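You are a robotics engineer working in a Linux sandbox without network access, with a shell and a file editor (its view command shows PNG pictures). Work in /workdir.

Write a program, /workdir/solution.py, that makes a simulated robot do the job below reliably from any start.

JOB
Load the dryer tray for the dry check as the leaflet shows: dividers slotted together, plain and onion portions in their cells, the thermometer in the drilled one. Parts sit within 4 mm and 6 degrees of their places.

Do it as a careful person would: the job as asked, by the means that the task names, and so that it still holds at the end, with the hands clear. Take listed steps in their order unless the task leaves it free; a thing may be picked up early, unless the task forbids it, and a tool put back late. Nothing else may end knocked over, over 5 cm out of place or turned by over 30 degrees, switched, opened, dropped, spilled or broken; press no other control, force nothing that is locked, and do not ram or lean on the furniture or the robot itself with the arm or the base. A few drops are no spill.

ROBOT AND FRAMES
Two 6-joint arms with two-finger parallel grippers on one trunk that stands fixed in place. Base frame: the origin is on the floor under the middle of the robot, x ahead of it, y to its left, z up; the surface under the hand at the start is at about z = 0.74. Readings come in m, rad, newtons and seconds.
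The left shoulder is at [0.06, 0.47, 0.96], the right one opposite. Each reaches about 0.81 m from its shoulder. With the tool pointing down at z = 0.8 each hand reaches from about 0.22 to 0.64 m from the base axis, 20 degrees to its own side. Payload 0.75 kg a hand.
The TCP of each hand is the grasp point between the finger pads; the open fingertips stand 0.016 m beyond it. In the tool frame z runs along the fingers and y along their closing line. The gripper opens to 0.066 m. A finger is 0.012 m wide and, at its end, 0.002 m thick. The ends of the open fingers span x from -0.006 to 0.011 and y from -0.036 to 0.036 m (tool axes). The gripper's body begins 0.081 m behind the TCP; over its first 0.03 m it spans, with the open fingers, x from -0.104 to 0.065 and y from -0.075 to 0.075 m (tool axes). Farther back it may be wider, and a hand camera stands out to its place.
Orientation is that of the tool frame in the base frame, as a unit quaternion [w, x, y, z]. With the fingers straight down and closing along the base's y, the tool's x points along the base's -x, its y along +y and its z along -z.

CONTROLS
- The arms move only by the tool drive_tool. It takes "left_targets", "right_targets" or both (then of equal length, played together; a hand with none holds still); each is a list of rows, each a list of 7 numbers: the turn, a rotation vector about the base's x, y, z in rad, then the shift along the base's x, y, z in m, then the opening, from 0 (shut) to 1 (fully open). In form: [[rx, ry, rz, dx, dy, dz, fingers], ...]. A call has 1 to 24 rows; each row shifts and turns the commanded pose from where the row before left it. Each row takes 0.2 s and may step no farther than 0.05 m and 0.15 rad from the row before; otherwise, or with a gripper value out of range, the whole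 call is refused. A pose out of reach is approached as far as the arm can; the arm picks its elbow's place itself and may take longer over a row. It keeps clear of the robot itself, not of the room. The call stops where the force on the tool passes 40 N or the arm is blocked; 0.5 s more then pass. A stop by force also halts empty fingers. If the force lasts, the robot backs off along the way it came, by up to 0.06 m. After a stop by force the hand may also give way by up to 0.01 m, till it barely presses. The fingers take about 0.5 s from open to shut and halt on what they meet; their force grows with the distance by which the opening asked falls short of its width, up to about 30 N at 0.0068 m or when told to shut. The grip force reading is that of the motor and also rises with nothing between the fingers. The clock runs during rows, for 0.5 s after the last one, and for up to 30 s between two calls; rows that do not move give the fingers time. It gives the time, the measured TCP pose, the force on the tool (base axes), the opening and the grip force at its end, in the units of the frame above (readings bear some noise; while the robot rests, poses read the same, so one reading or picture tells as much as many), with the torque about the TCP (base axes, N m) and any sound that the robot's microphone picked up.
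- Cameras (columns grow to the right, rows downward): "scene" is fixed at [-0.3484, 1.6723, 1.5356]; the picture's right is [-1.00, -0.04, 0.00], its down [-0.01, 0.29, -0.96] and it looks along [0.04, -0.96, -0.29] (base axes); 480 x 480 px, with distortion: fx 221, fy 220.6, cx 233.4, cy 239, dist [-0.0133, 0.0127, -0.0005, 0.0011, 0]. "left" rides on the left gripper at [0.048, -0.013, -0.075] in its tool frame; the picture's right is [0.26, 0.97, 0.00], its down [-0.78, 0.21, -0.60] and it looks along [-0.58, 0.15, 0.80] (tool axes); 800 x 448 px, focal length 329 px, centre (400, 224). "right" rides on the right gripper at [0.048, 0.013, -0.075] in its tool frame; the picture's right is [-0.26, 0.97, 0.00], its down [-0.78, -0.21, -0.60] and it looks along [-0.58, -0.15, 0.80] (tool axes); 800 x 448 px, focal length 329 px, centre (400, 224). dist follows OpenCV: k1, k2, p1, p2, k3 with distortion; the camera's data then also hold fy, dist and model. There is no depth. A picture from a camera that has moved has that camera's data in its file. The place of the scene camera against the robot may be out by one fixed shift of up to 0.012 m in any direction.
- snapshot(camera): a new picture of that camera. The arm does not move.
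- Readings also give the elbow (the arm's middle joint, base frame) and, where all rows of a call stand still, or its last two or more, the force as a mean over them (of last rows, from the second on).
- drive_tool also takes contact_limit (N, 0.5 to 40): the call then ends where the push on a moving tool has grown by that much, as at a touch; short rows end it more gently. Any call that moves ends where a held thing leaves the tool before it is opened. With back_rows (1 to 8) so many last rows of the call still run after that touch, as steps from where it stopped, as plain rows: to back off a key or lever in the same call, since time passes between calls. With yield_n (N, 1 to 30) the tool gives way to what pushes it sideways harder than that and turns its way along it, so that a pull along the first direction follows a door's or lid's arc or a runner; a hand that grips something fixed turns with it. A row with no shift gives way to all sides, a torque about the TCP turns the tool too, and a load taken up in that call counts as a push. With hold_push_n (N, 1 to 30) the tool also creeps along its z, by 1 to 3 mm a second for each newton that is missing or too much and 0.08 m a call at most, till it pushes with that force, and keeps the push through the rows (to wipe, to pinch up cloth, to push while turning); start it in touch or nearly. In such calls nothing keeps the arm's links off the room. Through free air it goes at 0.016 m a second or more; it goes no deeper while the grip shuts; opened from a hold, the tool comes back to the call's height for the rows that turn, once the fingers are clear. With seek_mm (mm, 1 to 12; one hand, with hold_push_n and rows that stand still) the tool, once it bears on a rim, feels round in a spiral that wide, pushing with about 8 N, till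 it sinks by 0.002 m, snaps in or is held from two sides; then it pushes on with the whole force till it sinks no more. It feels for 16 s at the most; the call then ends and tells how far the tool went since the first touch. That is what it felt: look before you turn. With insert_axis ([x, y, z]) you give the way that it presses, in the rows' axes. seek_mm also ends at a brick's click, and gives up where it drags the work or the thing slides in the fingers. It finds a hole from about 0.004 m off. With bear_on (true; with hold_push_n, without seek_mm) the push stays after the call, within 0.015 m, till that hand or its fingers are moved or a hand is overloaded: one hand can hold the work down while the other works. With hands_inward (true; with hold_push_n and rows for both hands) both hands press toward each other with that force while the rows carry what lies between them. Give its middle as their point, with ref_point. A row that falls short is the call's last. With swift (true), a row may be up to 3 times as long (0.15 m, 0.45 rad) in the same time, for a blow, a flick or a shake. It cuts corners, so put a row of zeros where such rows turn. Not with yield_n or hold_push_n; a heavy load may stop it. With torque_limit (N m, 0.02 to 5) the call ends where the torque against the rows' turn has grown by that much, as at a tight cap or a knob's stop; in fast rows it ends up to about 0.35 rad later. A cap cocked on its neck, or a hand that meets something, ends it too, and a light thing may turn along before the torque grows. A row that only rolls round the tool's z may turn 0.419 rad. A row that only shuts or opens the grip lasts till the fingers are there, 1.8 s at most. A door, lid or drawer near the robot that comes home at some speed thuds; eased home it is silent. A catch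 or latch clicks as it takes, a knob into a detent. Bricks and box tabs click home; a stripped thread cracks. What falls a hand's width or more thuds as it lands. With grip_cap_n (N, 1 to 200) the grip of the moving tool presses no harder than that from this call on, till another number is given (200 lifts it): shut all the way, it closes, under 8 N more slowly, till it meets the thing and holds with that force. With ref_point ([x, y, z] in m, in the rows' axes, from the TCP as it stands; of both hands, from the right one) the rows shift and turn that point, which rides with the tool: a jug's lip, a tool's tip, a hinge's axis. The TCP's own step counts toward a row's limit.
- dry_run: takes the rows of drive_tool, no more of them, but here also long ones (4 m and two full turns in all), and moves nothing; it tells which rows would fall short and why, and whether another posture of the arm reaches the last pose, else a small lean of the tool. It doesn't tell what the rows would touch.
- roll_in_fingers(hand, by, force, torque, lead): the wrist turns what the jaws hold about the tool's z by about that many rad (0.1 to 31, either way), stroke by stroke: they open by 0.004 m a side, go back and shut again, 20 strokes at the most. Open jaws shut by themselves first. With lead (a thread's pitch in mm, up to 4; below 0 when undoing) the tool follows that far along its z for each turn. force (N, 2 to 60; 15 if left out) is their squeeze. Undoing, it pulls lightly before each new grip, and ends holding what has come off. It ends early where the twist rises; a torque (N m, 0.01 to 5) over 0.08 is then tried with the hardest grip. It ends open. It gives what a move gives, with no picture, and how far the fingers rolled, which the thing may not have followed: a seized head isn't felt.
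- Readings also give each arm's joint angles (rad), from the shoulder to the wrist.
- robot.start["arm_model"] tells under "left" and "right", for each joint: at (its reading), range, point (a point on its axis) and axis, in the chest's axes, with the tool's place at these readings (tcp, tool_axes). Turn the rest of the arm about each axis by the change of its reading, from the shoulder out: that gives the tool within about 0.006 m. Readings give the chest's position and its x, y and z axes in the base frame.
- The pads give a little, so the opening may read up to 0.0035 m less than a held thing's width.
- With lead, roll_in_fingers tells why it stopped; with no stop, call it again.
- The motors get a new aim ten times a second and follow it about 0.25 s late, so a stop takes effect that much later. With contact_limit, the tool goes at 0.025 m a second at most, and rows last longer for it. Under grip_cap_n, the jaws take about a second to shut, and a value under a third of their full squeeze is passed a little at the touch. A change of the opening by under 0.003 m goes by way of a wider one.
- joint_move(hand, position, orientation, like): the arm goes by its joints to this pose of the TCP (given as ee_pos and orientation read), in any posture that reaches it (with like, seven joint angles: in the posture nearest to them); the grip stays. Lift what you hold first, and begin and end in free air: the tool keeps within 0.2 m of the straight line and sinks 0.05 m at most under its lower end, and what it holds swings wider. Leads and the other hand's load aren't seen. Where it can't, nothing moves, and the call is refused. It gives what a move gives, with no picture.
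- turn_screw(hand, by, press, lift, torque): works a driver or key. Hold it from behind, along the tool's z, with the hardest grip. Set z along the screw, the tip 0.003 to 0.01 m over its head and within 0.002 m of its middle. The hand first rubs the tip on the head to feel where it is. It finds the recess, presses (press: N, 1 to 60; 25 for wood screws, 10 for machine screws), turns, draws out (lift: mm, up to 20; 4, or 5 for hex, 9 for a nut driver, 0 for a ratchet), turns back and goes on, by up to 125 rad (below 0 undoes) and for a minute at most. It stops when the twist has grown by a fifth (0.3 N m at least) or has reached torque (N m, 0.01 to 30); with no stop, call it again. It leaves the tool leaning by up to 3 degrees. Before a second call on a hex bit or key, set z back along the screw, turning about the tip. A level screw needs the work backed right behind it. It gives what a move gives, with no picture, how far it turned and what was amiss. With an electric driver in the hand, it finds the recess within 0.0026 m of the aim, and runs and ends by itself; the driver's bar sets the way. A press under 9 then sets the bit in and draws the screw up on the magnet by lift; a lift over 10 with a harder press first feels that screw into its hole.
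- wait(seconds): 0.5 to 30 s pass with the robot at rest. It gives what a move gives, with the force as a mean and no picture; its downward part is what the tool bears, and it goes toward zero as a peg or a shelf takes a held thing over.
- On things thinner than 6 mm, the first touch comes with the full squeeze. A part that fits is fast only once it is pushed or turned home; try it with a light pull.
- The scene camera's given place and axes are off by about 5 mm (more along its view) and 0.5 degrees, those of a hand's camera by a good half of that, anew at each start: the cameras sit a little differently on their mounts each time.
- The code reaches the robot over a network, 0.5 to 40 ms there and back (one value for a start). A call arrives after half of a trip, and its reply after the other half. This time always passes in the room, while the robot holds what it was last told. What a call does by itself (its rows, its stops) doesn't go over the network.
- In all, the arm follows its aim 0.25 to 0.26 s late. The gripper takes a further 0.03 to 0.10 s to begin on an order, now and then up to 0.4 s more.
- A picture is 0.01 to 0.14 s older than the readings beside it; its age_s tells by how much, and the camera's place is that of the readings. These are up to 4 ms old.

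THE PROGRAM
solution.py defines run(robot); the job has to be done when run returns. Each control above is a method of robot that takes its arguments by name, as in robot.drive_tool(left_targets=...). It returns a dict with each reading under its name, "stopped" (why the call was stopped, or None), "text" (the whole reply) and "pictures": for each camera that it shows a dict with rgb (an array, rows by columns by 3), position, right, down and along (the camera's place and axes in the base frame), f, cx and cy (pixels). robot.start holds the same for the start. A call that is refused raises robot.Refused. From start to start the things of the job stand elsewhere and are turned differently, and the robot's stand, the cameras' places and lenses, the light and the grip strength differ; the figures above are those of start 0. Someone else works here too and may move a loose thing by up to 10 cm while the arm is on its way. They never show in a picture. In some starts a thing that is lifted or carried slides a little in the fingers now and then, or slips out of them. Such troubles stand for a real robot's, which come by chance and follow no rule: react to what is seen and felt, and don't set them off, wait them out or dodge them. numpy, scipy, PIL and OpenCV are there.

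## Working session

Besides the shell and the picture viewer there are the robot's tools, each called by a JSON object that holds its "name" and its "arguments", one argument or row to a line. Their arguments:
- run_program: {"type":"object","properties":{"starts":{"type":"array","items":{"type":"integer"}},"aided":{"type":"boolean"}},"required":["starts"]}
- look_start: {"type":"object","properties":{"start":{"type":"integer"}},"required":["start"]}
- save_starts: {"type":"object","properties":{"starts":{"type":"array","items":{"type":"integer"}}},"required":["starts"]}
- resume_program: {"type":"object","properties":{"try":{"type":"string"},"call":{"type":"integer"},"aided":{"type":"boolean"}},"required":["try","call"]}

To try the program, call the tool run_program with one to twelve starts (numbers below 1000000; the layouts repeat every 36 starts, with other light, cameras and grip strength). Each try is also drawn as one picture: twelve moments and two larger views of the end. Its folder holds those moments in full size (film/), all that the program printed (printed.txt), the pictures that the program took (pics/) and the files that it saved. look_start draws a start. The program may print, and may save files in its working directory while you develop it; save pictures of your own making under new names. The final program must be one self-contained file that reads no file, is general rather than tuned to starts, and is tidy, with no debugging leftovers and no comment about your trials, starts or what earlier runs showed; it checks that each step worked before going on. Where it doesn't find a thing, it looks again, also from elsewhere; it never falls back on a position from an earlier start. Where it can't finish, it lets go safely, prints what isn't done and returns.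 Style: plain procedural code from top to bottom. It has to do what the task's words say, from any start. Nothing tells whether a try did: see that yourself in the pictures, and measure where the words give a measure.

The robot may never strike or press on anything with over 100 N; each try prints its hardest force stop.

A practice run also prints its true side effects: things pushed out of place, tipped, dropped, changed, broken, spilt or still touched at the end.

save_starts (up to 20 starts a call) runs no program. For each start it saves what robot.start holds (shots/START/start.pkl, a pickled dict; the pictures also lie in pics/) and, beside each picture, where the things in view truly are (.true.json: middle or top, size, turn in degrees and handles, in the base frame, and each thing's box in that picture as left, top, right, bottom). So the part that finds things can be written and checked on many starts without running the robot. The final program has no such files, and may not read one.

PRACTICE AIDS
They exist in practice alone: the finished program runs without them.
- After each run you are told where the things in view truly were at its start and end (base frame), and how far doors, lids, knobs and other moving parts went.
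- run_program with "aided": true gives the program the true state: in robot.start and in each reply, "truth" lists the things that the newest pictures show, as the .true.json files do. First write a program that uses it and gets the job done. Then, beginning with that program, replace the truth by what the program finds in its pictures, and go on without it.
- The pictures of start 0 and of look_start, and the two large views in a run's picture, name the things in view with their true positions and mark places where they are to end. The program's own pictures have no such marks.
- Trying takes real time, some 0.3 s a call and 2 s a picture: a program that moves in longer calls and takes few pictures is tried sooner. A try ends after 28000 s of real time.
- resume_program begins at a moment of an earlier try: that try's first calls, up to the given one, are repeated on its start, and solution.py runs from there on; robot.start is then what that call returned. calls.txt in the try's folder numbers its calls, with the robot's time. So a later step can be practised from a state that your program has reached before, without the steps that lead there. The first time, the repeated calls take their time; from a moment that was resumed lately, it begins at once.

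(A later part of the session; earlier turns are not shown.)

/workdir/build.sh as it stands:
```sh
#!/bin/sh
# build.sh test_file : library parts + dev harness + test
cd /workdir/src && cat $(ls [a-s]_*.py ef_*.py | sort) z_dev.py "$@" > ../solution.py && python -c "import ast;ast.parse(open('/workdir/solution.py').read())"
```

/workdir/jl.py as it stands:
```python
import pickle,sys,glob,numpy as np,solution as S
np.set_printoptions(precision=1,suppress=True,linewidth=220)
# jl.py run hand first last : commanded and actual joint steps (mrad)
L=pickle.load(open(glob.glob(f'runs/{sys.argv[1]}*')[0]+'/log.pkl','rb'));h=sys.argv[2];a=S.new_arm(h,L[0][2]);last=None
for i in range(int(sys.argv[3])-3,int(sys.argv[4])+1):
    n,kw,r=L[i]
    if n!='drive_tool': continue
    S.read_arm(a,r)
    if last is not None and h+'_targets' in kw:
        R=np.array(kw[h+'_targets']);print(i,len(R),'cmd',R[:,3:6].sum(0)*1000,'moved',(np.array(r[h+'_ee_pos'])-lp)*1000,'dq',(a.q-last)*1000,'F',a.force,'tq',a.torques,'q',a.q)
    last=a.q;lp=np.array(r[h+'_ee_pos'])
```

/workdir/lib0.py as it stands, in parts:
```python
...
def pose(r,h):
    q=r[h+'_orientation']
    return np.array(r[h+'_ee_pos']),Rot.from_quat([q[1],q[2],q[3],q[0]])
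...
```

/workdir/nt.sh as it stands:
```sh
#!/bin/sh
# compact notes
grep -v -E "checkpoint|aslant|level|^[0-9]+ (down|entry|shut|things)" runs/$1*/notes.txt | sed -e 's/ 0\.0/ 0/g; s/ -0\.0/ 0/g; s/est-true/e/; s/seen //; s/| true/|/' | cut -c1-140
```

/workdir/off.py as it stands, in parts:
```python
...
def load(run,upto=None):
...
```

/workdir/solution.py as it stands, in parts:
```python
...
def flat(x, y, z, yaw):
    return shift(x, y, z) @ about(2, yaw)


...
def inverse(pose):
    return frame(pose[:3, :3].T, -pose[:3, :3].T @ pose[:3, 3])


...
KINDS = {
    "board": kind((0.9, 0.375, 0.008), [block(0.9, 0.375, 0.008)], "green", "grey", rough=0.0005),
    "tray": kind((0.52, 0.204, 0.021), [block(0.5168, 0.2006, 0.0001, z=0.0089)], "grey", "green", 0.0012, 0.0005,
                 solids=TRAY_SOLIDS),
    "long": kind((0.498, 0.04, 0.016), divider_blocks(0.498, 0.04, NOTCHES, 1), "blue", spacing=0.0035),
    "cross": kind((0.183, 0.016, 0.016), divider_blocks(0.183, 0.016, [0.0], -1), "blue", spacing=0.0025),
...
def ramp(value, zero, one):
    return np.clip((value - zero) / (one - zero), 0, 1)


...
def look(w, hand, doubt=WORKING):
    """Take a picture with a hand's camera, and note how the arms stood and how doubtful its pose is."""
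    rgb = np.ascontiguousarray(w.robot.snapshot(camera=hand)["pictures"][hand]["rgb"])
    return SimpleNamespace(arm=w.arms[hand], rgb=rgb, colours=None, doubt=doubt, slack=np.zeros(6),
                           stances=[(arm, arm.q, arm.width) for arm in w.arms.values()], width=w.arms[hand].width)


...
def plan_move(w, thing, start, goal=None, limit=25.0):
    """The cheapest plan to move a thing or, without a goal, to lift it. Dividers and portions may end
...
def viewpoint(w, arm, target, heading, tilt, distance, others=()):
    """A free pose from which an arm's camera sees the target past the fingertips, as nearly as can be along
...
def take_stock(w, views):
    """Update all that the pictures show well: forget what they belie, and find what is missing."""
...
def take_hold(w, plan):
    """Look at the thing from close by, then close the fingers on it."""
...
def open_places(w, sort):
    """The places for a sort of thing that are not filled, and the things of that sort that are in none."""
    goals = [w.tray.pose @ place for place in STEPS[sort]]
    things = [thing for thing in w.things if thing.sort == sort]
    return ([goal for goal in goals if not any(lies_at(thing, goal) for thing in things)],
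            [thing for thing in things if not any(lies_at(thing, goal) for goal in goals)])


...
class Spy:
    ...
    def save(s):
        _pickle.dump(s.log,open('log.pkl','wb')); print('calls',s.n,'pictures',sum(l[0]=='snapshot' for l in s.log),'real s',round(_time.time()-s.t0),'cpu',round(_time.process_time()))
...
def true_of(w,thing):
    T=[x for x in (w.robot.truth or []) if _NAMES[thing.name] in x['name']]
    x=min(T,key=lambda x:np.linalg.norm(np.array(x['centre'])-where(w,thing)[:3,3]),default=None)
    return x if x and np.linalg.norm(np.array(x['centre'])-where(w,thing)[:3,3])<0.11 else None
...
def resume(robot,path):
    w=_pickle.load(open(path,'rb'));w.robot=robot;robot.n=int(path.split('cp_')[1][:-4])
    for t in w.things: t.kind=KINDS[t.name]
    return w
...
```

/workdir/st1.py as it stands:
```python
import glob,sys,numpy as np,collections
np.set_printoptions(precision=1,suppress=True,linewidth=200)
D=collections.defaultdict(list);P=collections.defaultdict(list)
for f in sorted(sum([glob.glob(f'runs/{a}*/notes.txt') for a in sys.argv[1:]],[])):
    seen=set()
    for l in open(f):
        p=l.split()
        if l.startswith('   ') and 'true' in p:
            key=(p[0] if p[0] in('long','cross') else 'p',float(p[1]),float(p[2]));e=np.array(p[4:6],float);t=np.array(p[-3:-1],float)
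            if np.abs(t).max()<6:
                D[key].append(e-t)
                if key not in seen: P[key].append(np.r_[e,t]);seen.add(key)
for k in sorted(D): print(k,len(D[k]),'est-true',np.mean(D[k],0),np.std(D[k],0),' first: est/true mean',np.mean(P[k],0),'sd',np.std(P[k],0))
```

```bash
cd /workdir && export OMP_NUM_THREADS=1 OPENBLAS_NUM_THREADS=1; cp solution.py v/sol032.py; cp -r src src_bak5; python st1.py 031 032; cat > e2.py <<'E'
# inspections: error against truth with and without the shade
import pickle,numpy as np,cv2,glob,sys,importlib.util
sp=importlib.util.spec_from_file_location('solution','v/sol032.py');S=importlib.util.module_from_spec(sp);sys.modules['solution']=S;sp.loader.exec_module(S)
from types import SimpleNamespace as NS
np.set_printoptions(precision=2,suppress=True,linewidth=200)
orig=S.colour_maps
def shaded(rgb,gains):
    m=orig(rgb,gains);sm=(cv2.GaussianBlur(np.float32(rgb),(0,0),.7)+4)*gains
    m['brown']=np.maximum(m['brown'],np.uint8(S.ramp(sm.max(2),30,20)*(255-m['blue'])*S.ramp(cv2.blur(m['brown'],(61,61)),5,25)))
    return m
R=[[],[]]
for f in sorted(glob.glob('runs/03[12]*/k_*_inspect.pkl')):
    data=open(f,'rb').read();w,(t,views,truth)=pickle.loads(data)
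    if sum(t.name=='portion' and t.in_tray for t in w.things)<8: continue
    for k,m in enumerate((orig,shaded)):
        w,(t,views,truth)=pickle.loads(data);S.colour_maps=m;w.robot=None
        for o in w.things:o.kind=S.KINDS[o.name]
        S.take_stock(w,views);w.robot=NS(truth=truth);tr=S.true_of(w,w.tray)
        for t in w.things:
            x=t.in_tray and t.name in S.COUNTS and S.true_of(w,t)
            if x and tr and np.linalg.norm(np.array(x['centre'])-t.pose[:3,3])<.02:
                a=(S.inverse(S.flat(*tr['centre'],np.radians(tr['yaw'])))@S.flat(*x['centre'],0))[:3,3]
                R[k].append([list(S.COUNTS).index(t.name),*((S.inverse(w.tray.pose)@t.pose)[:2,3]-a[:2])*1000,t.seen,t.ends_seen])
for r in map(np.array,R):
    for k in range(3): q=r[r[:,0]==k,1:];print(k,len(q),q.mean(0),q.std(0),q.min(0),q.max(0))
E
nohup python e2.py > v/e2.txt 2>&1 &
cat > src/t_flip.py <<'E'
import pickle
def run(robot):
    robot=Spy(robot);w=resume(robot,'/workdir/runs/032_start67/cp_370.pkl')
    goals,things=open_places(w,'plain');plan=plan_move(w,things[0],things[0].pose,goals[0])
    real=set_fingers
    def slow(w,hands,width):
        if width: return real(w,hands,width)
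        _,tool=viewpoint(w,w.arms['right'],np.array([0.3,0.3,0.8]),np.pi/2,1.0,0.3)
        for wd in (0.061,0.057,0.053,0.049,0):
            real(w,hands,wd);r=robot.last;look(w,'left');print(wd,r['left_grip_width'],r['left_grip_force'],r['left_ee_pos'],[(x['centre'],x['tilt']) for x in robot.truth if 'plain' in x['name'] and x['centre'][0]<0.32])
    globals()['set_fingers']=slow
    try: take_hold(w,plan)
    except Trouble as e: print(e)
    robot.save()
E
./build.sh t_flip.py
```

```text
('cross', -147.6, 0.0) 48 est-true [0.2 0.3] [0.6 0.8]  first: est/true mean [1.1 1.1 0.8 1. ] sd [1.1 1.3 1.2 1.3]
('cross', -49.2, 0.0) 38 est-true [ 0.1 -0.2] [0.5 0.8]  first: est/true mean [0.7 0.7 0.3 1. ] sd [0.9 1.  1.1 1.1]
('cross', 49.2, 0.0) 45 est-true [-0.1 -0.2] [0.9 0.9]  first: est/true mean [-0.1  0.6  0.6  1.3] sd [0.9 1.1 1.2 0.9]
('cross', 147.6, 0.0) 33 est-true [-0.1 -0.2] [0.6 1. ]  first: est/true mean [0.2 1.2 0.5 1.8] sd [0.9 1.3 1.2 0.8]
('long', 0.0, 0.0) 80 est-true [-0.   0.3] [0.7 0.6]  first: est/true mean [0.2 0.9 0.4 1.1] sd [1.4 1.1 1.1 1.1]
('p', -196.8, -46.8) 42 est-true [-0.   0.5] [0.6 0.9]  first: est/true mean [-0.1  0.9 -0.   0.5] sd [1.  1.1 1.  1.4]
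('p', -196.8, 46.8) 48 est-true [0.1 0.5] [0.5 1. ]  first: est/true mean [0.2 0.6 0.  0.2] sd [0.9 1.2 0.9 1.2]
('p', -98.4, -46.8) 38 est-true [-0.2  0.2] [0.5 0.7]  first: est/true mean [-0.1  0.5  0.2  0.4] sd [0.9 1.1 0.9 1. ]
('p', -98.4, 46.8) 42 est-true [0.1 0.1] [0.6 0.6]  first: est/true mean [-0.2  0.4 -0.3  0.2] sd [0.8 1.1 1.1 1.2]
('p', 0.0, -46.8) 46 est-true [-0.3  0.2] [0.9 0.4]  first: est/true mean [-0.9  0.4 -0.2  0.5] sd [1.7 1.3 1.3 1.4]
('p', 0.0, 46.8) 48 est-true [0.1 0.1] [0.7 0.5]  first: est/true mean [-0.8  0.4 -0.7  0.3] sd [1.2 1.  1.1 1.1]
('p', 98.4, -46.8) 39 est-true [-0.3 -0.1] [1.1 0.6]  first: est/true mean [-0.8  0.3 -0.2  0.6] sd [1.8 0.9 1.1 1. ]
('p', 98.4, 46.8) 41 est-true [-0.4  0.1] [1.1 0.5]  first: est/true mean [-1.6  0.4 -1.2  0.4] sd [1.9 1.2 1.3 1.4]
('p', 196.8, -46.8) 42 est-true [ 0.1 -0.4] [0.8 1.1]  first: est/true mean [-0.4  0.5 -0.5  0.9] sd [1.3 1.2 1.5 1.1]
('p', 196.8, 46.8) 44 est-true [-0.2  0. ] [0.4 0.9]  first: est/true mean [-0.7  0.8 -0.6  0.9] sd [1.2 1.3 1.3 1.7]
```

{"name": "resume_program", "arguments": {
  "try": "032_start67",
  "call": 370,
  "aided": true
}}

```text
start 67: the program ran to its end; ended at 604 s after 16 calls; force stops 0; side effects: bt beef1 is still touched; picture: runs/033_start67/film.png
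truly, at the start (base frame, m): dryer tray middle [0.528, 0.02, 0.758], turned -90.0 degrees; long divider middle [0.38, 0.02, 0.756], turned -90.0 degrees; cross divider middle [0.297, 0.135, 0.756], turned -90.0 degrees; cross divider middle [0.297, -0.095, 0.756], turned -90.0 degrees; cross divider middle [0.337, 0.135, 0.756], turned -90.0 degrees; cross divider middle [0.337, -0.095, 0.756], turned -90.0 degrees; plain beef portion middle [0.305, 0.323, 0.759], turned 73.0 degrees; plain beef portion middle [0.299, 0.479, 0.757], turned -1.0 degrees; plain beef portion middle [0.677, 0.413, 0.755], turned 5.0 degrees; plain beef portion middle [0.457, 0.513, 0.755], turned 40.0 degrees; onion beef portion middle [0.396, -0.504, 0.751], turned 24.0 degrees; onion beef portion middle [0.289, -0.452, 0.756], turned -80.0 degrees; onion beef portion middle [0.42, -0.342, 0.759], turned 24.0 degrees; onion beef portion middle [0.304, -0.277, 0.759], turned 111.0 degrees; onion beef portion middle [0.576, -0.295, 0.759], turned 3.0 degrees; drilled onion portion middle [0.6, -0.398, 0.759], turned 49.0 degrees
truly, at the end (base frame, m): dryer tray middle [0.528, 0.02, 0.758], turned -90.0 degrees; long divider middle [0.526, 0.018, 0.759], turned -90.0 degrees; plain beef portion middle [0.576, 0.216, 0.762], turned 91.0 degrees; plain beef portion middle [0.298, 0.478, 0.757], turned 0.0 degrees; plain beef portion middle [0.576, 0.116, 0.762], turned -90.0 degrees; plain beef portion middle [0.481, 0.117, 0.762], turned 90.0 degrees; onion beef portion middle [0.396, -0.504, 0.751], turned 24.0 degrees; onion beef portion middle [0.289, -0.452, 0.756], turned -80.0 degrees; onion beef portion middle [0.42, -0.342, 0.759], turned 24.0 degrees; onion beef portion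 middle [0.304, -0.277, 0.759], turned 111.0 degrees; onion beef portion middle [0.576, -0.295, 0.759], turned 3.0 degrees; drilled onion portion middle [0.6, -0.398, 0.759], turned 49.0 degrees; thermometer stand middle [0.585, 0.38, 0.758], turned -90.0 degrees
0.061 0.0609 0.1 [0.2956, 0.4804, 0.7654] [([0.299, 0.479, 0.757], 14)]
0.057 0.0582 3.5 [0.2951, 0.4802, 0.7652] [([0.299, 0.478, 0.757], 14)]
0.053 0.0569 20.1 [0.2953, 0.4799, 0.765] [([0.298, 0.478, 0.757], 14)]
0.049 0.0573 32.0 [0.2953, 0.4799, 0.765] [([0.298, 0.478, 0.757], 14)]
0 0.0573 32.3 [0.2952, 0.4798, 0.765] [([0.298, 0.478, 0.757], 14)]
calls 386 pictures 6 real s 16 cpu 2
```

```bash
cd /workdir && sed -i 's/for wd in (0.061,0.057,0.053,0.049,0)/for wd in (0,)/' src/t_flip.py && ./build.sh t_flip.py
```

```text
(no output)
```

{"name": "resume_program", "arguments": {
  "try": "032_start67",
  "call": 370,
  "aided": true
}}

```text
start 67: the program ran to its end; ended at 602 s after 11 calls; force stops 0; side effects: bt beef1 is still touched; picture: runs/034_start67/film.png
truly, at the start (base frame, m): dryer tray middle [0.528, 0.02, 0.758], turned -90.0 degrees; long divider middle [0.38, 0.02, 0.756], turned -90.0 degrees; cross divider middle [0.297, 0.135, 0.756], turned -90.0 degrees; cross divider middle [0.297, -0.095, 0.756], turned -90.0 degrees; cross divider middle [0.337, 0.135, 0.756], turned -90.0 degrees; cross divider middle [0.337, -0.095, 0.756], turned -90.0 degrees; plain beef portion middle [0.305, 0.323, 0.759], turned 73.0 degrees; plain beef portion middle [0.299, 0.479, 0.757], turned -1.0 degrees; plain beef portion middle [0.677, 0.413, 0.755], turned 5.0 degrees; plain beef portion middle [0.457, 0.513, 0.755], turned 40.0 degrees; onion beef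 portion middle [0.396, -0.504, 0.751], turned 24.0 degrees; onion beef portion middle [0.289, -0.452, 0.756], turned -80.0 degrees; onion beef portion middle [0.42, -0.342, 0.759], turned 24.0 degrees; onion beef portion middle [0.304, -0.277, 0.759], turned 111.0 degrees; onion beef portion middle [0.576, -0.295, 0.759], turned 3.0 degrees; drilled onion portion middle [0.6, -0.398, 0.759], turned 49.0 degrees
truly, at the end (base frame, m): dryer tray middle [0.528, 0.02, 0.758], turned -90.0 degrees; long divider middle [0.526, 0.018, 0.759], turned -90.0 degrees; plain beef portion middle [0.576, 0.216, 0.762], turned 91.0 degrees; plain beef portion middle [0.297, 0.479, 0.763], turned -1.0 degrees; plain beef portion middle [0.576, 0.116, 0.762], turned -90.0 degrees; plain beef portion middle [0.481, 0.117, 0.762], turned 90.0 degrees; onion beef portion middle [0.396, -0.504, 0.751], turned 24.0 degrees; onion beef portion middle [0.289, -0.452, 0.756], turned -80.0 degrees; onion beef portion middle [0.42, -0.342, 0.759], turned 24.0 degrees; onion beef portion middle [0.304, -0.277, 0.759], turned 111.0 degrees; onion beef portion middle [0.576, -0.295, 0.759], turned 3.0 degrees; drilled onion portion middle [0.6, -0.398, 0.759], turned 49.0 degrees; thermometer stand middle [0.585, 0.38, 0.758], turned -90.0 degrees
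0 0.0571 32.9 [0.2955, 0.48, 0.7657] [([0.297, 0.479, 0.763], 30)]
calls 381 pictures 2 real s 12 cpu 2
```

```bash
cd /workdir && sed -i 's/for wd in (0,)/for wd in (0.055,0)/' src/t_flip.py && ./build.sh t_flip.py
```

```text
(no output)
```

{"name": "resume_program", "arguments": {
  "try": "032_start67",
  "call": 370,
  "aided": true
}}

```text
start 67: the program ran to its end; ended at 602 s after 12 calls; force stops 0; side effects: bt beef1 is still touched; picture: runs/035_start67/film.png
truly, at the start (base frame, m): dryer tray middle [0.528, 0.02, 0.758], turned -90.0 degrees; long divider middle [0.38, 0.02, 0.756], turned -90.0 degrees; cross divider middle [0.297, 0.135, 0.756], turned -90.0 degrees; cross divider middle [0.297, -0.095, 0.756], turned -90.0 degrees; cross divider middle [0.337, 0.135, 0.756], turned -90.0 degrees; cross divider middle [0.337, -0.095, 0.756], turned -90.0 degrees; plain beef portion middle [0.305, 0.323, 0.759], turned 73.0 degrees; plain beef portion middle [0.299, 0.479, 0.757], turned -1.0 degrees; plain beef portion middle [0.677, 0.413, 0.755], turned 5.0 degrees; plain beef portion middle [0.457, 0.513, 0.755], turned 40.0 degrees; onion beef portion middle [0.396, -0.504, 0.751], turned 24.0 degrees; onion beef portion middle [0.289, -0.452, 0.756], turned -80.0 degrees; onion beef portion middle [0.42, -0.342, 0.759], turned 24.0 degrees; onion beef portion middle [0.304, -0.277, 0.759], turned 111.0 degrees; onion beef portion middle [0.576, -0.295, 0.759], turned 3.0 degrees; drilled onion portion middle [0.6, -0.398, 0.759], turned 49.0 degrees
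truly, at the end (base frame, m): dryer tray middle [0.528, 0.02, 0.758], turned -90.0 degrees; long divider middle [0.526, 0.018, 0.759], turned -90.0 degrees; plain beef portion middle [0.576, 0.216, 0.762], turned 91.0 degrees; plain beef portion middle [0.299, 0.479, 0.757], turned -1.0 degrees; plain beef portion middle [0.576, 0.116, 0.762], turned -90.0 degrees; plain beef portion middle [0.481, 0.117, 0.762], turned 90.0 degrees; onion beef portion middle [0.396, -0.504, 0.751], turned 24.0 degrees; onion beef portion middle [0.289, -0.452, 0.756], turned -80.0 degrees; onion beef portion middle [0.42, -0.342, 0.759], turned 24.0 degrees; onion beef portion middle [0.304, -0.277, 0.759], turned 111.0 degrees; onion beef portion middle [0.576, -0.295, 0.759], turned 3.0 degrees; drilled onion portion middle [0.6, -0.398, 0.759], turned 49.0 degrees; thermometer stand middle [0.585, 0.38, 0.758], turned -90.0 degrees
0.055 0.0572 11.9 [0.2976, 0.481, 0.7654] [([0.299, 0.479, 0.757], 12)]
0 0.0567 31.3 [0.2974, 0.4808, 0.7653] [([0.299, 0.479, 0.757], 12)]
calls 382 pictures 3 real s 11 cpu 1
```

```bash
cd /workdir && for r in runs/03[12]*; do echo $r $(grep -m1 -A12 "== plan long" $r/notes.txt | awk '/== plan cross/{exit} /held long|lower|placed long/' | sed -e 's/seen.*true \(.* y.*t0\) est-true/| \1 e/; s/held long.*|/H/; s/placed long/P/; s/lower long/L/; s/lower again long/LA/' | cut -d' ' -f2- | tr '\n' ';'); done | cut -c1-260; ./nt.sh 032_start66 | grep -B14 -A30 TROUBLE | cut -c1-130
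```

```text
runs/031_start14 H true -1 -62 31 y0 t1 est-true -0.3 -0.4 -1.4 y-0.5;L 1.4 -0.3 -2.1 ;LA -1.7 -1.2 -6.8 ;P 3.1 -1.3 -0.1 0.0 0.0 0.6 | 2 -59 1 y1 t0 e -0.6 2.1 -0.6 y-0.4;
runs/031_start42 H 0 -39 29 y0 t0 e 0.4 -0.2 0.4 y-0.0;L -1.0 -1.3 -1.3 ;LA 0.9 -0.9 0.3 ;P 0.4 1.1 -0.2 0.0 -0.0 -0.0 | -1 -40 1 y0 t0 e -0.1 0.4 -0.7 y-0.0;
runs/031_start51 H 1 -40 30 y0 t0 e -0.5 0.2 0.2 y0.1;L 0.5 1.2 -2.1 ;LA -1.7 -0.2 -6.7 ;P 3.0 -0.5 -0.2 -0.0 -0.0 -0.0 | 0 -38 1 y0 t0 e 0.5 1.0 -0.7 y-0.0;
runs/031_start54 H 2 0 32 y0 t0 e -1.7 -0.6 -0.8 y-0.1;L -0.8 -0.2 -2.9 ;P 1.2 -0.3 -0.4 -0.0 -0.0 0.1 | 1 1 1 y0 t0 e -0.7 0.2 -0.9 y0.1;
runs/031_start55 H -1 -1 31 y0 t0 e 0.1 0.4 -1.3 y-0.2;L -0.4 -0.9 -2.6 ;P -1.5 2.0 -0.3 -0.0 -0.0 -0.3 | -1 -2 1 y0 t0 e -1.0 0.5 -0.8 y-0.3;
runs/031_start57 H -1 0 33 y0 t0 e 0.8 0.6 -0.9 y-0.1;L 0.9 0.7 -0.4 ;P 0.7 -1.3 -0.3 0.0 -0.0 -0.0 | 1 -1 1 y0 t0 e 0.3 1.7 -0.8 y-0.0;
runs/032_start58 H -1 2 32 y0 t0 e 0.3 -1.2 -0.5 y0.1;L -1.1 -1.3 -2.6 ;LA -0.1 -0.2 -3.7 ;P 0.2 0.9 -0.3 -0.0 -0.0 0.2 | 0 1 1 y0 t0 e -0.9 -0.8 -0.8 y0.2;
runs/032_start59 H true 0 0 30 y0 t1 est-true -0.3 0.4 -1.6 y-0.1;L -0.9 -0.9 -3.3 ;P 1.0 0.2 -0.3 0.0 -0.0 -0.1 | 0 0 1 y0 t0 e -0.2 1.0 -0.8 y-0.1;
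runs/032_start60 H -1 -1 31 y0 t0 e 0.8 1.3 -0.2 y0.0;L 3.0 -0.1 -0.0 ;LA 0.6 -0.6 -2.0 ;P 0.8 0.4 -0.4 -0.0 -0.0 -0.0 | -1 -1 1 y0 t0 e 0.6 1.8 -0.9 y-0.0;
runs/032_start61 H 1 1 33 y0 t0 e -0.6 0.3 -1.1 y-0.0;L -2.4 -0.3 -2.9 ;LA 0.7 -0.2 -2.9 ;P -0.9 0.3 -0.3 -0.0 -0.0 -0.1 | 0 -1 1 y0 t0 e -0.3 0.1 -0.8 y-0.1;
runs/032_start62 H -1 -1 31 y0 t0 e -0.9 0.7 -1.0 y0.1;L -0.7 0.9 -3.3 ;P 1.2 -1.7 -0.4 -0.0 -0.0 0.3 | 2 0 1 y0 t0 e -0.3 1.2 -0.9 y0.3;
runs/032_start64 H 1 1 32 y0 t0 e 0.0 0.4 -1.7 y-0.1;L 1.9 -0.5 -0.3 ;LA 1.0 0.3 -2.8 ;P -0.3 0.3 -0.3 -0.0 -0.0 0.4 | 0 -1 1 y0 t0 e -0.3 0.7 -0.8 y0.4;
runs/032_start65 H 2 -1 31 y0 t0 e -0.9 0.5 0.0 y0.0;L 1.1 0.4 -0.8 ;P 0.5 -0.4 -0.4 0.0 -0.0 -0.3 | 1 -1 1 y0 t0 e -0.6 1.5 -0.9 y-0.3;
runs/032_start66 H 0 0 31 y0 t0 e 0.3 0.9 -0.4 y-0.1;L -1.3 0.1 -1.6 ;LA 0.1 0.2 -2.2 ;P -0.0 0.4 -0.3 -0.0 -0.0 0.2 | 0 -1 1 y0 t0 e -0.4 1.0 -0.8 y0.2;
runs/032_start67 H 0 2 31 y0 t0 e -0.4 -0.9 -0.4 y0.3;L -1.2 -1.7 -3.6 ;LA -1.3 0.2 -5.7 ;P 0.4 -0.5 -0.3 0.0 -0.0 0.3 | 1 0 1 y0 t0 e -0.5 0.4 -0.8 y0.3;
runs/032_start68 H 1 1 31 y0 t0 e -0.9 0.2 -1.4 y0.1;L 0.8 -0.5 -1.4 ;P -0.8 -0.1 -0.5 0.0 -0.0 0.2 | 1 -1 1 y0 t0 e -0.9 0.2 -1.0 y0.2;
runs/032_start69 H -1 -2 32 y0 t0 e 0.5 1.2 -1.7 y-0.1;L -2.3 1.5 -6.9 ;H 0 3 35 y0 t0 e 1.0 1.2 -1.6 y0.2;L 1.2 0.1 -4.5 ;LA 0.5 0.5 -6.8 ;
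runs/032_start87 H -1 -42 29 y0 t0 e -0.2 0.8 -0.0 y0.0;L 0.0 0.9 -2.9 ;P 1.4 -0.6 -0.4 0.0 -0.0 -0.0 | 1 -40 1 y0 t0 e -0.4 1.4 -0.9 y-0.0;
214 == plan plain left lean5 off0 yaw-90 cost 0 from 449.1 442.3 759.0 gap inf wanted 086
217 before portion 0 0.6 0 0 0 0 0.94/0.96 n94 plain 05 0.94 q15 | -424 -79 1 y-111 t0 e -0.4 -0.5 -1.0 y0.1
223 held portion 0.3 0.4 -0.7 0 0 -0.2 0.92/0.97 n55 | -99 -46 77 y180 t1 e 0.1 -0.1 -0.8 y-0.4 1.00 1.24
225 held portion 0 0.2 -0.7 0 0.8 0.1 0.89/0.94 n65 | -101 -46 34 y-179 t0 e 0.1 0.1 0.4 y-0.7 1.00 1.20
227 lower portion -0.5 -0.6 -0.9 
232 placed portion -0.1 0.2 -0.5 0 0 0.2 0.94/0.96 n77 | -99 -46 4 y-179 t0 e 0.4 -0.9 -1.0 y-0.8
232 == plan plain left lean5 off0 yaw-90 cost 0 from 304.6 331.1 759.0 gap inf wanted 086
235 before portion -0.3 -0.4 0 0 0 -0.1 0.93/0.93 n93 plain 03 0.94 q12 | -312 -223 1 y-84 t0 e 0.6 -1.3 -1.0 y-0.3
241 held portion 0.3 0.3 -0.8 0.1 0.1 0 0.86/0.86 n59 | -197 51 76 y0 t1 e -0.4 -0.9 -0.4 y0.3 1.00 1.16
243 held portion 0 0.2 0.3 0 1.1 0.1 0.88/0.88 n47 | -196 46 33 y-1 t1 e -0.3 -0.5 -0.2 y0.4 1.00 1.19
249 lower portion -0.9 -0.1 -3.9 
254 placed portion 1.0 -0.2 -0.5 0 0 -0.5 0.75/0.56 n76 | -196 49 4 y0 t0 e -0.6 -1.2 -1.0 y-0.5
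254 == plan plain left lean5 off0 yaw89 cost 0.3 from 312.5 475.3 757.8 gap inf wanted 087
258 before portion 1.3 -0.3 0 0 0 -0.1 01/0.07 n93 plain 04 0.96 q8 | -501 -180 -7 y42 t0 e 45.1 -36.9 5.8 y37.2
258 TROUBLE the portion is not where it was 
268 found portion  01/0.10 n258 plain 04 0.96 q8 | -501 -180 -7 y42 t0 e 44.5 -32.8 5.9 y29.3
268 found portion  0.95/0.96 n250 portion 00 00 q0 | -501 -180 -7 y42 t0 e 1.0 -4.8 3.1 y-0.9
268 == plan plain left lean5 off0 yaw89 cost 0 from 347.8 520.0 755.1 gap inf wanted 086
272 before portion 0.4 0.8 0 0 0 1.0 0.76/0.58 n92 plain 04 0.97 q15 | -501 -180 -7 y42 t0 e 0.2 -4.5 3.1 y0.1
280 held portion 0.7 0.5 2.0 0 3.6 0 0.76/0.63 n62 | -201 -45 72 y180 t5 e 1.2 -1.6 0.8 y-0.2 1.00 1.03
282 held portion -1.1 0.2 0 -0.1 1.7 0 0.77/0.69 n65 | -199 -44 34 y180 t3 e 0.9 -2.0 0.2 y-0.1 1.00 1.04
284 lower portion -0.2 0.3 -3.3 
289 placed portion 0.7 0 -0.5 0 0 0.4 0.79/0.96 n77 | -197 -45 4 y180 t0 e 0.2 -1.1 -1.0 y0.4
289 == plan onion right lean40 off-25 yaw94 cost 13.2 from 375.6 -496.3 751.0 gap inf wanted 085
293 before tray 0 -0.3 0 0 0 0.4 0.83/0.89 n90 | 529 20 758 y-90 t0 e -3.5 -2.7 1.0 y-0.3
301 slid tray -0.7 -0.3 -4.1 
307 slid to tray 1.9 0.7 0 0 0 0.2 0.72/0.88 n118 | 445 20 758 y-90 t0 e -3.1 -2.6 1.0 y-0.1
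307 == plan onion right lean25 off-8 yaw89 cost 1.2 from 570.9 -296.9 759.0 gap inf wanted 002
312 before portion -0.2 -0.7 0 0 0 0.4 0.95/0.98 n90 onion 0.88 1.04 q13 | 315 131 1 y93 t0 e -0.2 -1.9 -1.0 y0.0
318 held portion 0.9 -0.3 0.9 -0.1 4.0 -0.1 0.83/0.79 n65 | 2 50 75 y-179 t4 e -1.5 0.3 -0.4 y-0.5 1.00 1.12
320 held portion -0.2 0 0.1 0 0.1 0 0.87/0.88 n58 | 4 44 23 y180 t2 e -1.3 -0.5 -0.1 y-0.0 1.00 1.18
322 lower portion -1.3 -1.2 -6.0 
324 held portion 0.4 -0.1 -0.4 -0.1 0.6 0 0.82/0.78 n63 | -2 50 42 y180 t1 e 0.5 -0.8 -0.5 y-0.0 1.00 1.11
326 lower portion 0.3 -0.6 -0.9 
327 lower again portion 0.8 0.2 -0.6 
332 placed portion -1.2 -0.4 -0.5 0 0 0.3 0.86/0.80 n51 | 0 47 4 y180 t0 e 0.4 -1.4 -1.0 y0.3
332 == plan onion right lean10 off0 yaw89 cost 0 from 450.6 -296.6 759.1 gap inf wanted 003
335 before portion -0.3 -0.4 0 0 0 -0.1 0.90/0.86 n93 onion 0.93 1.05 q16 | 315 11 1 y85 t0 e 0.8 -3.5 -0.9 y-0.2
341 held portion 0.6 -0.2 1.7 -0.1 0.4 -0.1 0.84/0.89 n32 | 1 -42 75 y180 t1 e -0.5 -1.2 -0.8 y0.3 1.00 1.13
343 held portion -0.1 -0.3 -0.5 -0.1 0.6 -0.2 0.83/0.82 n55 | 1 -46 34 y180 t1 e -0.4 -1.2 0.5 y0.1 1.00 1.13
345 lower portion 2.1 0.5 -0.4 
346 lower again portion -0.9 0.1 -1.3 
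351 placed portion 0.6 0.3 -0.5 0 0 -0.1 0.92/0.91 n60 | -0 -45 4 y180 t0 e -0.3 -1.2 -1.0 y-0.1
351 == plan onion right lean5 off0 yaw89 cost 0 from 450.2 -386.7 759.0 gap inf wanted 003
354 before portion -0.7 -0.2 0 0 0 0.1 0.94/0.95 n92 onion 0.88 1.04 q11 | 405 11 1 y92 t0 e 1.0 -4.3 -1.0 y-0.1
--
370 placed portion 1.8 2.0 -0.5 0 0 0.4 0.84/0.65 n75 | 98 50 4 y180 t0 e -1.6 -1.4 -1.0 y0.4
370 == plan onion right lean5 off0 yaw89 cost 0 from 375.6 -496.3 751.0 gap inf wanted 003
374 before portion -1.6 0.3 0 0 0 -0.3 0.95/0.98 n92 onion 0.87 1.03 q11 | 515 -64 -7 y180 t0 e 0 -4.6 -1.0 y-0.3
381 held portion -0.2 -0.5 -2.2 0.1 0.1 -0.2 0.81/0.81 n58 | 104 -42 78 y141 t9 e -1.0 -2.1 0.3 y0.0 1.00 1.09
385 held portion 0.1 -0.1 -0.2 0.1 0.2 -0.1 0.84/0.82 n57 | 100 -46 33 y140 t9 e -1.2 -2.5 0.3 y0.5 1.00 1.13
410 lower portion -4.4 -6.4 -11.6 
414 held portion 0 -0.1 0.1 0.1 0.2 0 0.85/0.86 n57 | 99 -45 35 y140 t10 e -1.2 -1.8 0.3 y0.2 1.00 1.15
423 lower portion 0.2 -1.2 -8.8 
427 held portion -0.1 0 0 0.1 -0.1 0 0.87/0.89 n56 | 97 -43 36 y140 t10 e -0.6 -2.6 0.9 y0.1 1.00 1.17
436 lower portion -0.4 -5.3 -8.8 
440 held portion -0.3 0 -0.2 0.1 0.1 -0.1 0.80/0.73 n60 | 100 -45 31 y140 t10 e -0.2 -2.7 0.5 y-0.1 1.00 1.08
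465 lower portion 2.5 -2.2 -9.0 
469 held portion 0.1 0 -0.2 0.1 0 0 0.83/0.83 n58 | 100 -42 38 y139 t10 e -0.3 -2.7 1.2 y0.2 1.00 1.11
494 lower portion -1.5 -2.1 -8.9 
501 TROUBLE the portion does not go down into its place 
510 found portion  0.97/0.99 n254 onion 0.94 0.99 q48 | 510 -67 -7 y180 t0 e 1.2 -4.9 -1.0 y-0.3
510 == plan onion right lean5 off0 yaw90 cost 0 from 371.8 -491.4 751.0 gap inf wanted 002
513 before portion -0.1 0.8 0 0 0 -0.4 0.95/0.98 n93 onion 0.94 0.99 q48 | 510 -67 -7 y180 t0 e -1.9 -5.1 -1.0 y-0.8
519 held portion 0.3 -0.2 0.2 0 -0.1 0 0.85/0.91 n36 | 105 -43 78 y180 t1 e -1.2 -1.3 -1.3 y-0.3 1.00 1.15
521 held portion -0.2 -0.2 -1.3 0 1.3 -0.1 0.79/0.83 n56 | 100 -44 35 y-179 t1 e -1.5 -2.1 0.2 y-0.2 1.00 1.06
523 lower portion 0.3 0.2 -1.2 
528 placed portion -0.6 -0.5 -0.6 0 0 0.1 0.92/0.91 n60 | 100 -45 4 y180 t0 e -1.1 -2.4 -1.1 y0.1
528 == plan onion right lean0 off0 yaw90 cost 0 from 330.0 -386.3 759.0 gap inf wanted 003
531 before portion -0.6 1.3 0 0 0 -0.3 0.95/0.98 n92 onion 0.90 1.04 q11 | 405 -109 1 y86 t0 e -2.0 -5.6 -1.0 y-0.2
537 held portion 0.5 -0.4 -1.6 0 -0.4 -0.1 0.91/0.93 n59 | 199 51 78 y0 t1 e 0.3 -3.0 -0.5 y0.4 1.00 1.22
539 held portion -0.1 -0.2 0 0 0.1 0.1 0.85/0.96 n56 | 196 50 34 y0 t1 e 0.3 -2.6 0 y-0.4 1.00 1.15
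543 lower portion 0.2 0.8 -1.3 
548 placed portion 1.0 -0.6 -0.5 0 0 0.1 0.79/0.74 n76 | 198 49 4 y0 t0 e -0.6 -1.2 -1.0 y0.1
548 == plan drilled right lean5 off0 yaw90 cost 0 from 574.0 -417.4 759.0 gap inf wanted 003
551 before portion -0.3 0.7 0 0 0 -0.5 0.95/0.98 n92 drilled 0.88 0.10 q16 | 435 134 1 y-139 t0 e 0.2 -3.6 -1.0 y0.2
557 held portion -0.2 -0.1 -0.7 0 -1.5 -0.2 0.88/0.96 n38 | 201 -44 79 y-179 t1 e -0.6 -2.7 -0.7 y-0.4 1.00 1.19
559 held portion 0 -0.2 -1.8 0 0.3 -0.1 0.85/0.92 n57 | 197 -43 36 y180 t1 e -0.3 -3.2 0.8 y-0.1 1.00 1.15
561 lower portion -1.1 -1.3 -6.4 
563 held portion 0.3 0 -1.8 0 -5.5 0.2 0.76/0.92 n54 | 198 -43 34 y180 t9 e 0.1 -2.6 1.7 y-0.6 1.00 1.03
569 lower portion -0.7 -2.3 -8.9 
571 held portion 0.2 0 -1.5 0 -6.4 0.1 0.77/0.90 n51 | 194 -45 35 y180 t11 e 0.2 -2.3 2.6 y-0.5 1.00 1.04
574 lower portion 0.3 -0.2 -4.7 
575 lower again portion 0.5 -1.0 -7.0 
580 placed portion 0.4 0.7 -0.6 0 0 0.3 0.94/0.96 n73 | 196 -44 4 y-179 t0 e 0.1 -2.4 -1.1 y-0.7
610 inspect tray-home -83.4 0.5 0.3 0 0 0.2 0.92
   long 0 0 off -0.9 3.2 -0.3 y0.0 0.75/0.95 ok true -1.0 3.0 0.5
   cross 49.2 0 off -0.8 2.2 -0.4 y-0.4 0.52/0.89 ok 
   cross -147.6 0 off -0.4 2.3 -0.4 y-0.0 0.75/0.92 ok 
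   cross -49.2 0 off -0.4 2.4 -0.4 y-0.4 0.64/0.93 ok 
   cross 147.6 0 off -1.6 2.3 -0.3 y2.3 0.73/0.91 ok 
```

```bash
cd /workdir && export OMP_NUM_THREADS=1 OPENBLAS_NUM_THREADS=1; python jl.py 032_start66 right 373 388 | cut -c1-250; python - <<'E'
import pickle
L=pickle.load(open('/workdir/runs/032_start66/log.pkl','rb'))
for i in (376,377,378,379,380,382): print(i,L[i][0],L[i][2].get('right_joint angles'),[l for l in L[i][2]['text'].split('\n') if not l.startswith(('left','right_','chest','t:'))])
E
cat v/e2.txt
```

```text
372 2 cmd [0. 0. 0.] moved [-0.4 -0.7 -0.8] dq [-0.9  1.5  2.2 -2.4 -3.7  2. ] F [2.1 1.1 6.8] tq [ 0.3 -2.  -1.9  0.1  0.4  0. ] q [ 0.   0.2  2.2 -0.1  0.7  1.7]
373 6 cmd [  2.2  -5.1 -25.6] moved [  2.2  -5.8 -24.9] dq [ -24.5   65.7   20.6   -0.8 -104.2  -13. ] F [2.6 1.  6.4] tq [ 0.3 -1.9 -1.8  0.1  0.4  0.1] q [ 0.   0.2  2.2 -0.1  0.6  1.7]
375 5 cmd [ -1.3 -16.7 -18.9] moved [ -1.5 -16.1 -20. ] dq [-49.4  55.4  15.3 -17.8 -76.7 -26. ] F [2.6 0.8 6. ] tq [ 0.3 -1.8 -1.6  0.   0.4  0. ] q [-0.   0.3  2.2 -0.1  0.6  1.7]
376 5 cmd [  0.1  -0.8 -20.8] moved [ -0.4  -0.4 -20.5] dq [ -1.9  64.1   0.7 -13.9 -60.   19. ] F [2.7 1.4 5.3] tq [ 0.5 -1.7 -1.5  0.1  0.4  0.1] q [-0.   0.4  2.2 -0.2  0.5  1.7]
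377 1 cmd [0. 0. 0.] moved [ 0.2 -0.4 -0.5] dq [-0.   1.   1.1 -5.  -3.5  7. ] F [1.1 1.5 6.9] tq [ 0.5 -2.2 -1.3  0.1 -0.1 -0.1] q [-0.   0.4  2.2 -0.2  0.5  1.7]
378 7 cmd [ 8.1  0.1 96.1] moved [-0.3  0.2 82. ] dq [  -2.3 -235.1  -41.1   58.9  274.7  -73. ] F [  1.   -0.2 -10.1] tq [-0.1  3.3  2.   0.1 -0.2  0.1] q [-0.   0.1  2.2 -0.1  0.8  1.6]
379 24 cmd [  9.3 302.7  -5.3] moved [ 14.3 297.2   3.4] dq [ 672.1  296.8 -488.2  211.   217.5 1423. ] F [-12.7  -9.5  -0.3] tq [ 0.  -1.2  2.7 -0.1 -0.5 -0. ] q [0.6 0.4 1.7 0.1 1.  3. ]
380 11 cmd [  5.1 116.9   2.9] moved [  6.1 117.3   1.2] dq [ 185.2  206.3 -368.3  -33.9   77.4   -2. ] F [-13.2 -15.    0.5] tq [-0.2 -2.   2.3 -0.  -0.3 -0. ] q [0.8 0.6 1.3 0.1 1.1 3. ]
382 24 cmd [ -3.9   0.1 -23.7] moved [ -2.8   2.9 -19. ] dq [  2.6  29.1  17.4  17.2 -47.1   0. ] F [1.2 1.5 4.2] tq [ 0.1 -2.  -1.4 -0.1  0.4 -0.1] q [0.8 0.7 1.4 0.1 1.  3. ]
383 24 cmd [ -1.7   2.3 -20.5] moved [ -1.2   1.1 -21. ] dq [  4.   29.8  23.5   1.7 -61.3   0. ] F [ 0.9 -0.8  5.4] tq [-0.6 -2.7 -1.4  0.   0.4  0. ] q [0.8 0.7 1.4 0.1 1.  3. ]
384 7 cmd [-0.4  0.2 -4.5] moved [-0.4  0.  -5.1] dq [  0.7   8.5   3.3   0.2 -12.2   0. ] F [3.1 3.2 4. ] tq [-0.1 -1.8 -1.7 -0.   0.4  0. ] q [0.8 0.7 1.4 0.1 0.9 3. ]
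386 24 cmd [ 0.4  0.6 -1.8] moved [-1.1 -0.5 -3.7] dq [ 0.2  6.7  1.   2.1 -0.6  9. ] F [-5.2 -6.3  4.6] tq [-0.2 -2.6  0.1 -0.1  0.2 -0.1] q [0.8 0.7 1.4 0.1 0.9 3.1]
387 24 cmd [-0.   0.1 -2.6] moved [-0.3  0.2 -2.1] dq [ 1.   4.7 -0.5 -0.3 -2.9  0. ] F [-3.7 -5.3  4.4] tq [-0.4 -2.4 -0.1 -0.1  0.4 -0.1] q [0.8 0.7 1.4 0.1 0.9 3.1]
388 24 cmd [ 0.8 -0.4 -2.4] moved [ 0.3 -0.1 -3.3] dq [-0.4  6.2  0.1 -0.1 -5.4  0. ] F [-4.9 -5.4  2.7] tq [ 0.  -1.6  0.4  0.1  0.4  0. ] q [0.8 0.7 1.4 0.1 0.9 3.1]
376 drive_tool [-0.026, 0.367, 0.0, 2.244, -0.159, 0.504, 1.689] ["right joints allow a turn about the tool's z of: [1.396, -4.712]"]
377 drive_tool [-0.026, 0.368, 0.0, 2.246, -0.164, 0.501, 1.696] ["right joints allow a turn about the tool's z of: [1.396, -4.712]"]
378 drive_tool [-0.028, 0.133, 0.0, 2.204, -0.105, 0.775, 1.623] ["right joints allow a turn about the tool's z of: [1.396, -4.538]"]
379 drive_tool [0.644, 0.429, 0.0, 1.716, 0.106, 0.993, 3.046] ["right joints allow a turn about the tool's z of: [0.0, -6.109]"]
380 drive_tool [0.829, 0.635, 0.0, 1.347, 0.072, 1.07, 3.044] ["right joints allow a turn about the tool's z of: [0.0, -6.109]"]
382 drive_tool [0.831, 0.665, 0.0, 1.365, 0.089, 1.023, 3.044] ["right joints allow a turn about the tool's z of: [0.0, -6.109]"]
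```

```bash
cd /workdir && export OMP_NUM_THREADS=1 OPENBLAS_NUM_THREADS=1; grep -v checkpoint runs/032_start69/notes.txt | head -70 | cut -c1-150 | sed -e 's/ 0\.0/ 0/g; s/ -0\.0/ 0/g; s/est-true/e/; s/seen //; s/| true/|/'
```

```text
38 spot 716.0 338.0 756.0 -> 717.9 338.4 745.5 tilt 180 0.43/0.44 0.13/0.15 0.32/0.39 ([0.721, 0.333, 0.76], 180)
38 == plan long left lean10 off215 yaw-89 right lean5 off-190 yaw90 cost 0.7 from 428.5 -26.0 756.0 gap 006 wanted 0.136
43 before long 1.1 0 0 0 0 0 0.83/0.96 n514 | -0 -148 -2 y0 t0 e -0.1 1.3 -0.8 y0.0
49 down long 1.1 0.8 -0.2 
50 shut long 0.9 0.3 0.6 w 2.1 1.6
55 held long -0.5 0.2 0 0 0 0.1 0.83/0.89 n61 | -1 -2 32 y0 t0 e 0.5 1.2 -1.7 y-0.1
58 entry long 0.3 -0.1 2.5 
59 lower long -2.3 1.5 -6.9 
62 held long -0.2 -0.2 0 0 0 0.1 0.86/0.97 n61 | 0 3 35 y0 t0 e 1.0 1.2 -1.6 y0.2
67 entry long 1.0 0 2.8 
68 lower long 1.2 0.1 -4.5 
71 lower again long 0.5 0.5 -6.8 
77 aslant long 1.2 2.6 -1.5 0.3 0 0.2  0.89
77 level long 1.6 -0.1 -5.8 -0.4 0.1 0.2  0.79
77 placed long 1.1 1.3 4.0 0.6 -0.1 0 0.89/0.75 n323 | 1 0 1 y0 t0 e -2.3 1.1 3.5 y0.0
77 == plan cross right lean25 off-17 yaw0 cost 1.4 from 385.6 -141.3 756.0 gap 061 wanted 0.137
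81 before cross 1.1 0.6 0 0 0 -0.1 0.73/0.88 n159 | 115 -191 -2 y0 t0 e -0.5 0.5 -0.8 y-0.1
83 down cross 0.3 0.9 -0.7 
84 shut cross 0.7 0.9 0 w 65.9 2.1
90 held cross 2.7 -0.5 -2.4 0.2 0.6 -0.3 0.89/0.97 n171 | 47 0 33 y-90 t1 e 1.1 0.7 0.9 y-0.3 1.00 1.20
96 entry cross 0.3 -2.3 -1.4 
97 lower cross -2.1 -0.7 -4.6 
99 lower again cross -0.7 0.5 -4.7 
106 aslant cross -0.3 -1.8 -7.4 -5.8 -0.3 0.5  0.90
106 level cross -0.3 -1.8 -8.3 -0.5 -0.3 0.7  0.78
106 placed cross -0.5 -2.4 -3.8 -0.6 0.1 0.4 0.78/0.87 n207 | 49 2 1 y-89 t0 e 1.3 -1.4 -0.8 y-0.6
106 == plan cross left lean40 off23 yaw0 cost 3.5 from 345.7 -141.4 756.0 gap 057 wanted 0.134
110 before tray 1.7 0.5 0 0 0 -0.4 0.74/0.79 n100 | 579 -30 758 y-90 t0 e -2.9 4.9 0.8 y0.4
114 down tray 0.4 0.6 -1.8 
115 shut tray 0.6 0.7 -1.6 w 6.3 6.5
119 slid tray 0.1 0 -2.1 
125 slid to tray 0.7 1.9 0 0 0 0.3 0.86/0.85 n128 | 523 -29 758 y-90 t0 e -2.9 6.2 0.8 y0.8
125 == plan cross left lean25 off17 yaw0 cost 1.4 from 384.9 88.9 756.1 gap 003 wanted 080
130 before cross 0 0 0 0 0 0 00/0.08 n161 | -89 -120 -2 y0 t0 e -24.6 -13.7 -0.7 y-0.7
130 TROUBLE the cross is not where it was 
139 aslant cross 16.9 -7.0 -0.8 0.2 0.2 0.4  0.72
139 level cross 16.5 -6.1 -0.1 0 0 0.2  0.22
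139 found cross  0.22/0.14 n431 | -89 -120 -2 y0 t0 e -18.3 2.7 -0.8 y-0.5
139 aslant cross -0.3 0.9 0.2 0.1 0 0.5  0.94
139 level cross -0.3 0.9 0 0 0 0.4  0.93
139 found cross  0.93/0.99 n438 | -89 -120 -2 y0 t0 e 1.1 1.4 -0.8 y0.1
139 == plan cross left lean25 off17 yaw0 cost 1.5 from 345.8 89.1 756.0 gap 011 wanted 081
143 before cross 0.1 -0.9 0 0 0 -0.1 0.85/0.96 n162 | -114 -176 -2 y0 t0 e 0.4 1.7 -0.8 y-0.3
146 down cross -4.2 2.1 -2.4 
147 down again cross -0.3 0.2 0.5 
148 shut cross 0.8 -0.2 1.2 w 2.0 65.9
154 held cross 3.3 0.4 -2.4 -0.3 0.1 0.2 0.61/0.79 n149 | -51 -1 34 y91 t1 e 1.0 -2.5 -0.1 y-0.8 1.00 0.82
160 entry cross 1.0 -2.6 6.2 
161 lower cross -2.1 2.3 -5.4 
164 held cross 1.9 -0.2 -1.9 -0.1 0 0 0.67/0.94 n160 | -49 1 40 y91 t0 e 0.7 -3.7 0.7 y-1.1 1.00 0.91
170 entry cross -0.4 1.3 0 
171 lower cross 0.2 0.6 -4.3 
173 lower again cross -0.5 -0.9 -6.5 
180 aslant cross -3.3 -2.8 -4.5 3.7 -0.4 -1.7  0.83
180 level cross -0.6 -2.2 -11.2 -0.5 -0.1 -1.7  0.82
180 placed cross -1.5 0.6 -4.7 -0.6 0.1 -1.6 0.82/0.77 n200 | -48 2 1 y89 t0 e -1.5 -4.6 -0.7 y-0.4
180 == plan cross right lean0 off17 yaw-179 cost 0.4 from 345.7 -141.4 756.0 gap 012 wanted 081
184 before cross 0.7 0.7 0 0 0 0 0.79/0.92 n175 | 116 -175 -2 y0 t0 e -3.5 -0.4 -0.8 y-0.5
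187 down cross 1.0 -1.0 -1.8 
188 shut cross 1.5 -0.5 -1.0 w 66.0 1.7
194 held cross 1.9 -0.6 -0.1 0.2 -0.3 -0.1 0.83/0.97 n175 | 151 0 31 y91 t0 e 0.6 -1.7 0.2 y-0.5 1.00 1.13
200 entry cross 2.3 2.6 3.6 
201 lower cross -0.2 0.1 -2.4 
208 aslant cross -0.8 1.3 -4.6 5.0 0.5 -0.4  0.85
208 level cross -0.8 1.4 -5.0 -0.8 0.1 -0.4  0.68
208 placed cross 0.1 -0.1 -2.6 -0.6 0.1 -0.6 0.68/0.88 n196 | 148 2 1 y90 t0 e 0 -2.1 -0.7 y-0.4
208 == plan cross left lean10 off-17 yaw0 cost 6.3 from 401.7 62.9 756.0 gap 011 wanted 082
213 before cross 0.1 -0.4 0 0 0 0 0.77/0.96 n157 | -89 -120 -2 y0 t0 e 2.5 0.8 -0.7 y-0.1
215 down cross 0.5 0 0.1 
216 shut cross 0.9 0.5 0.8 w 2.0 66.1
```

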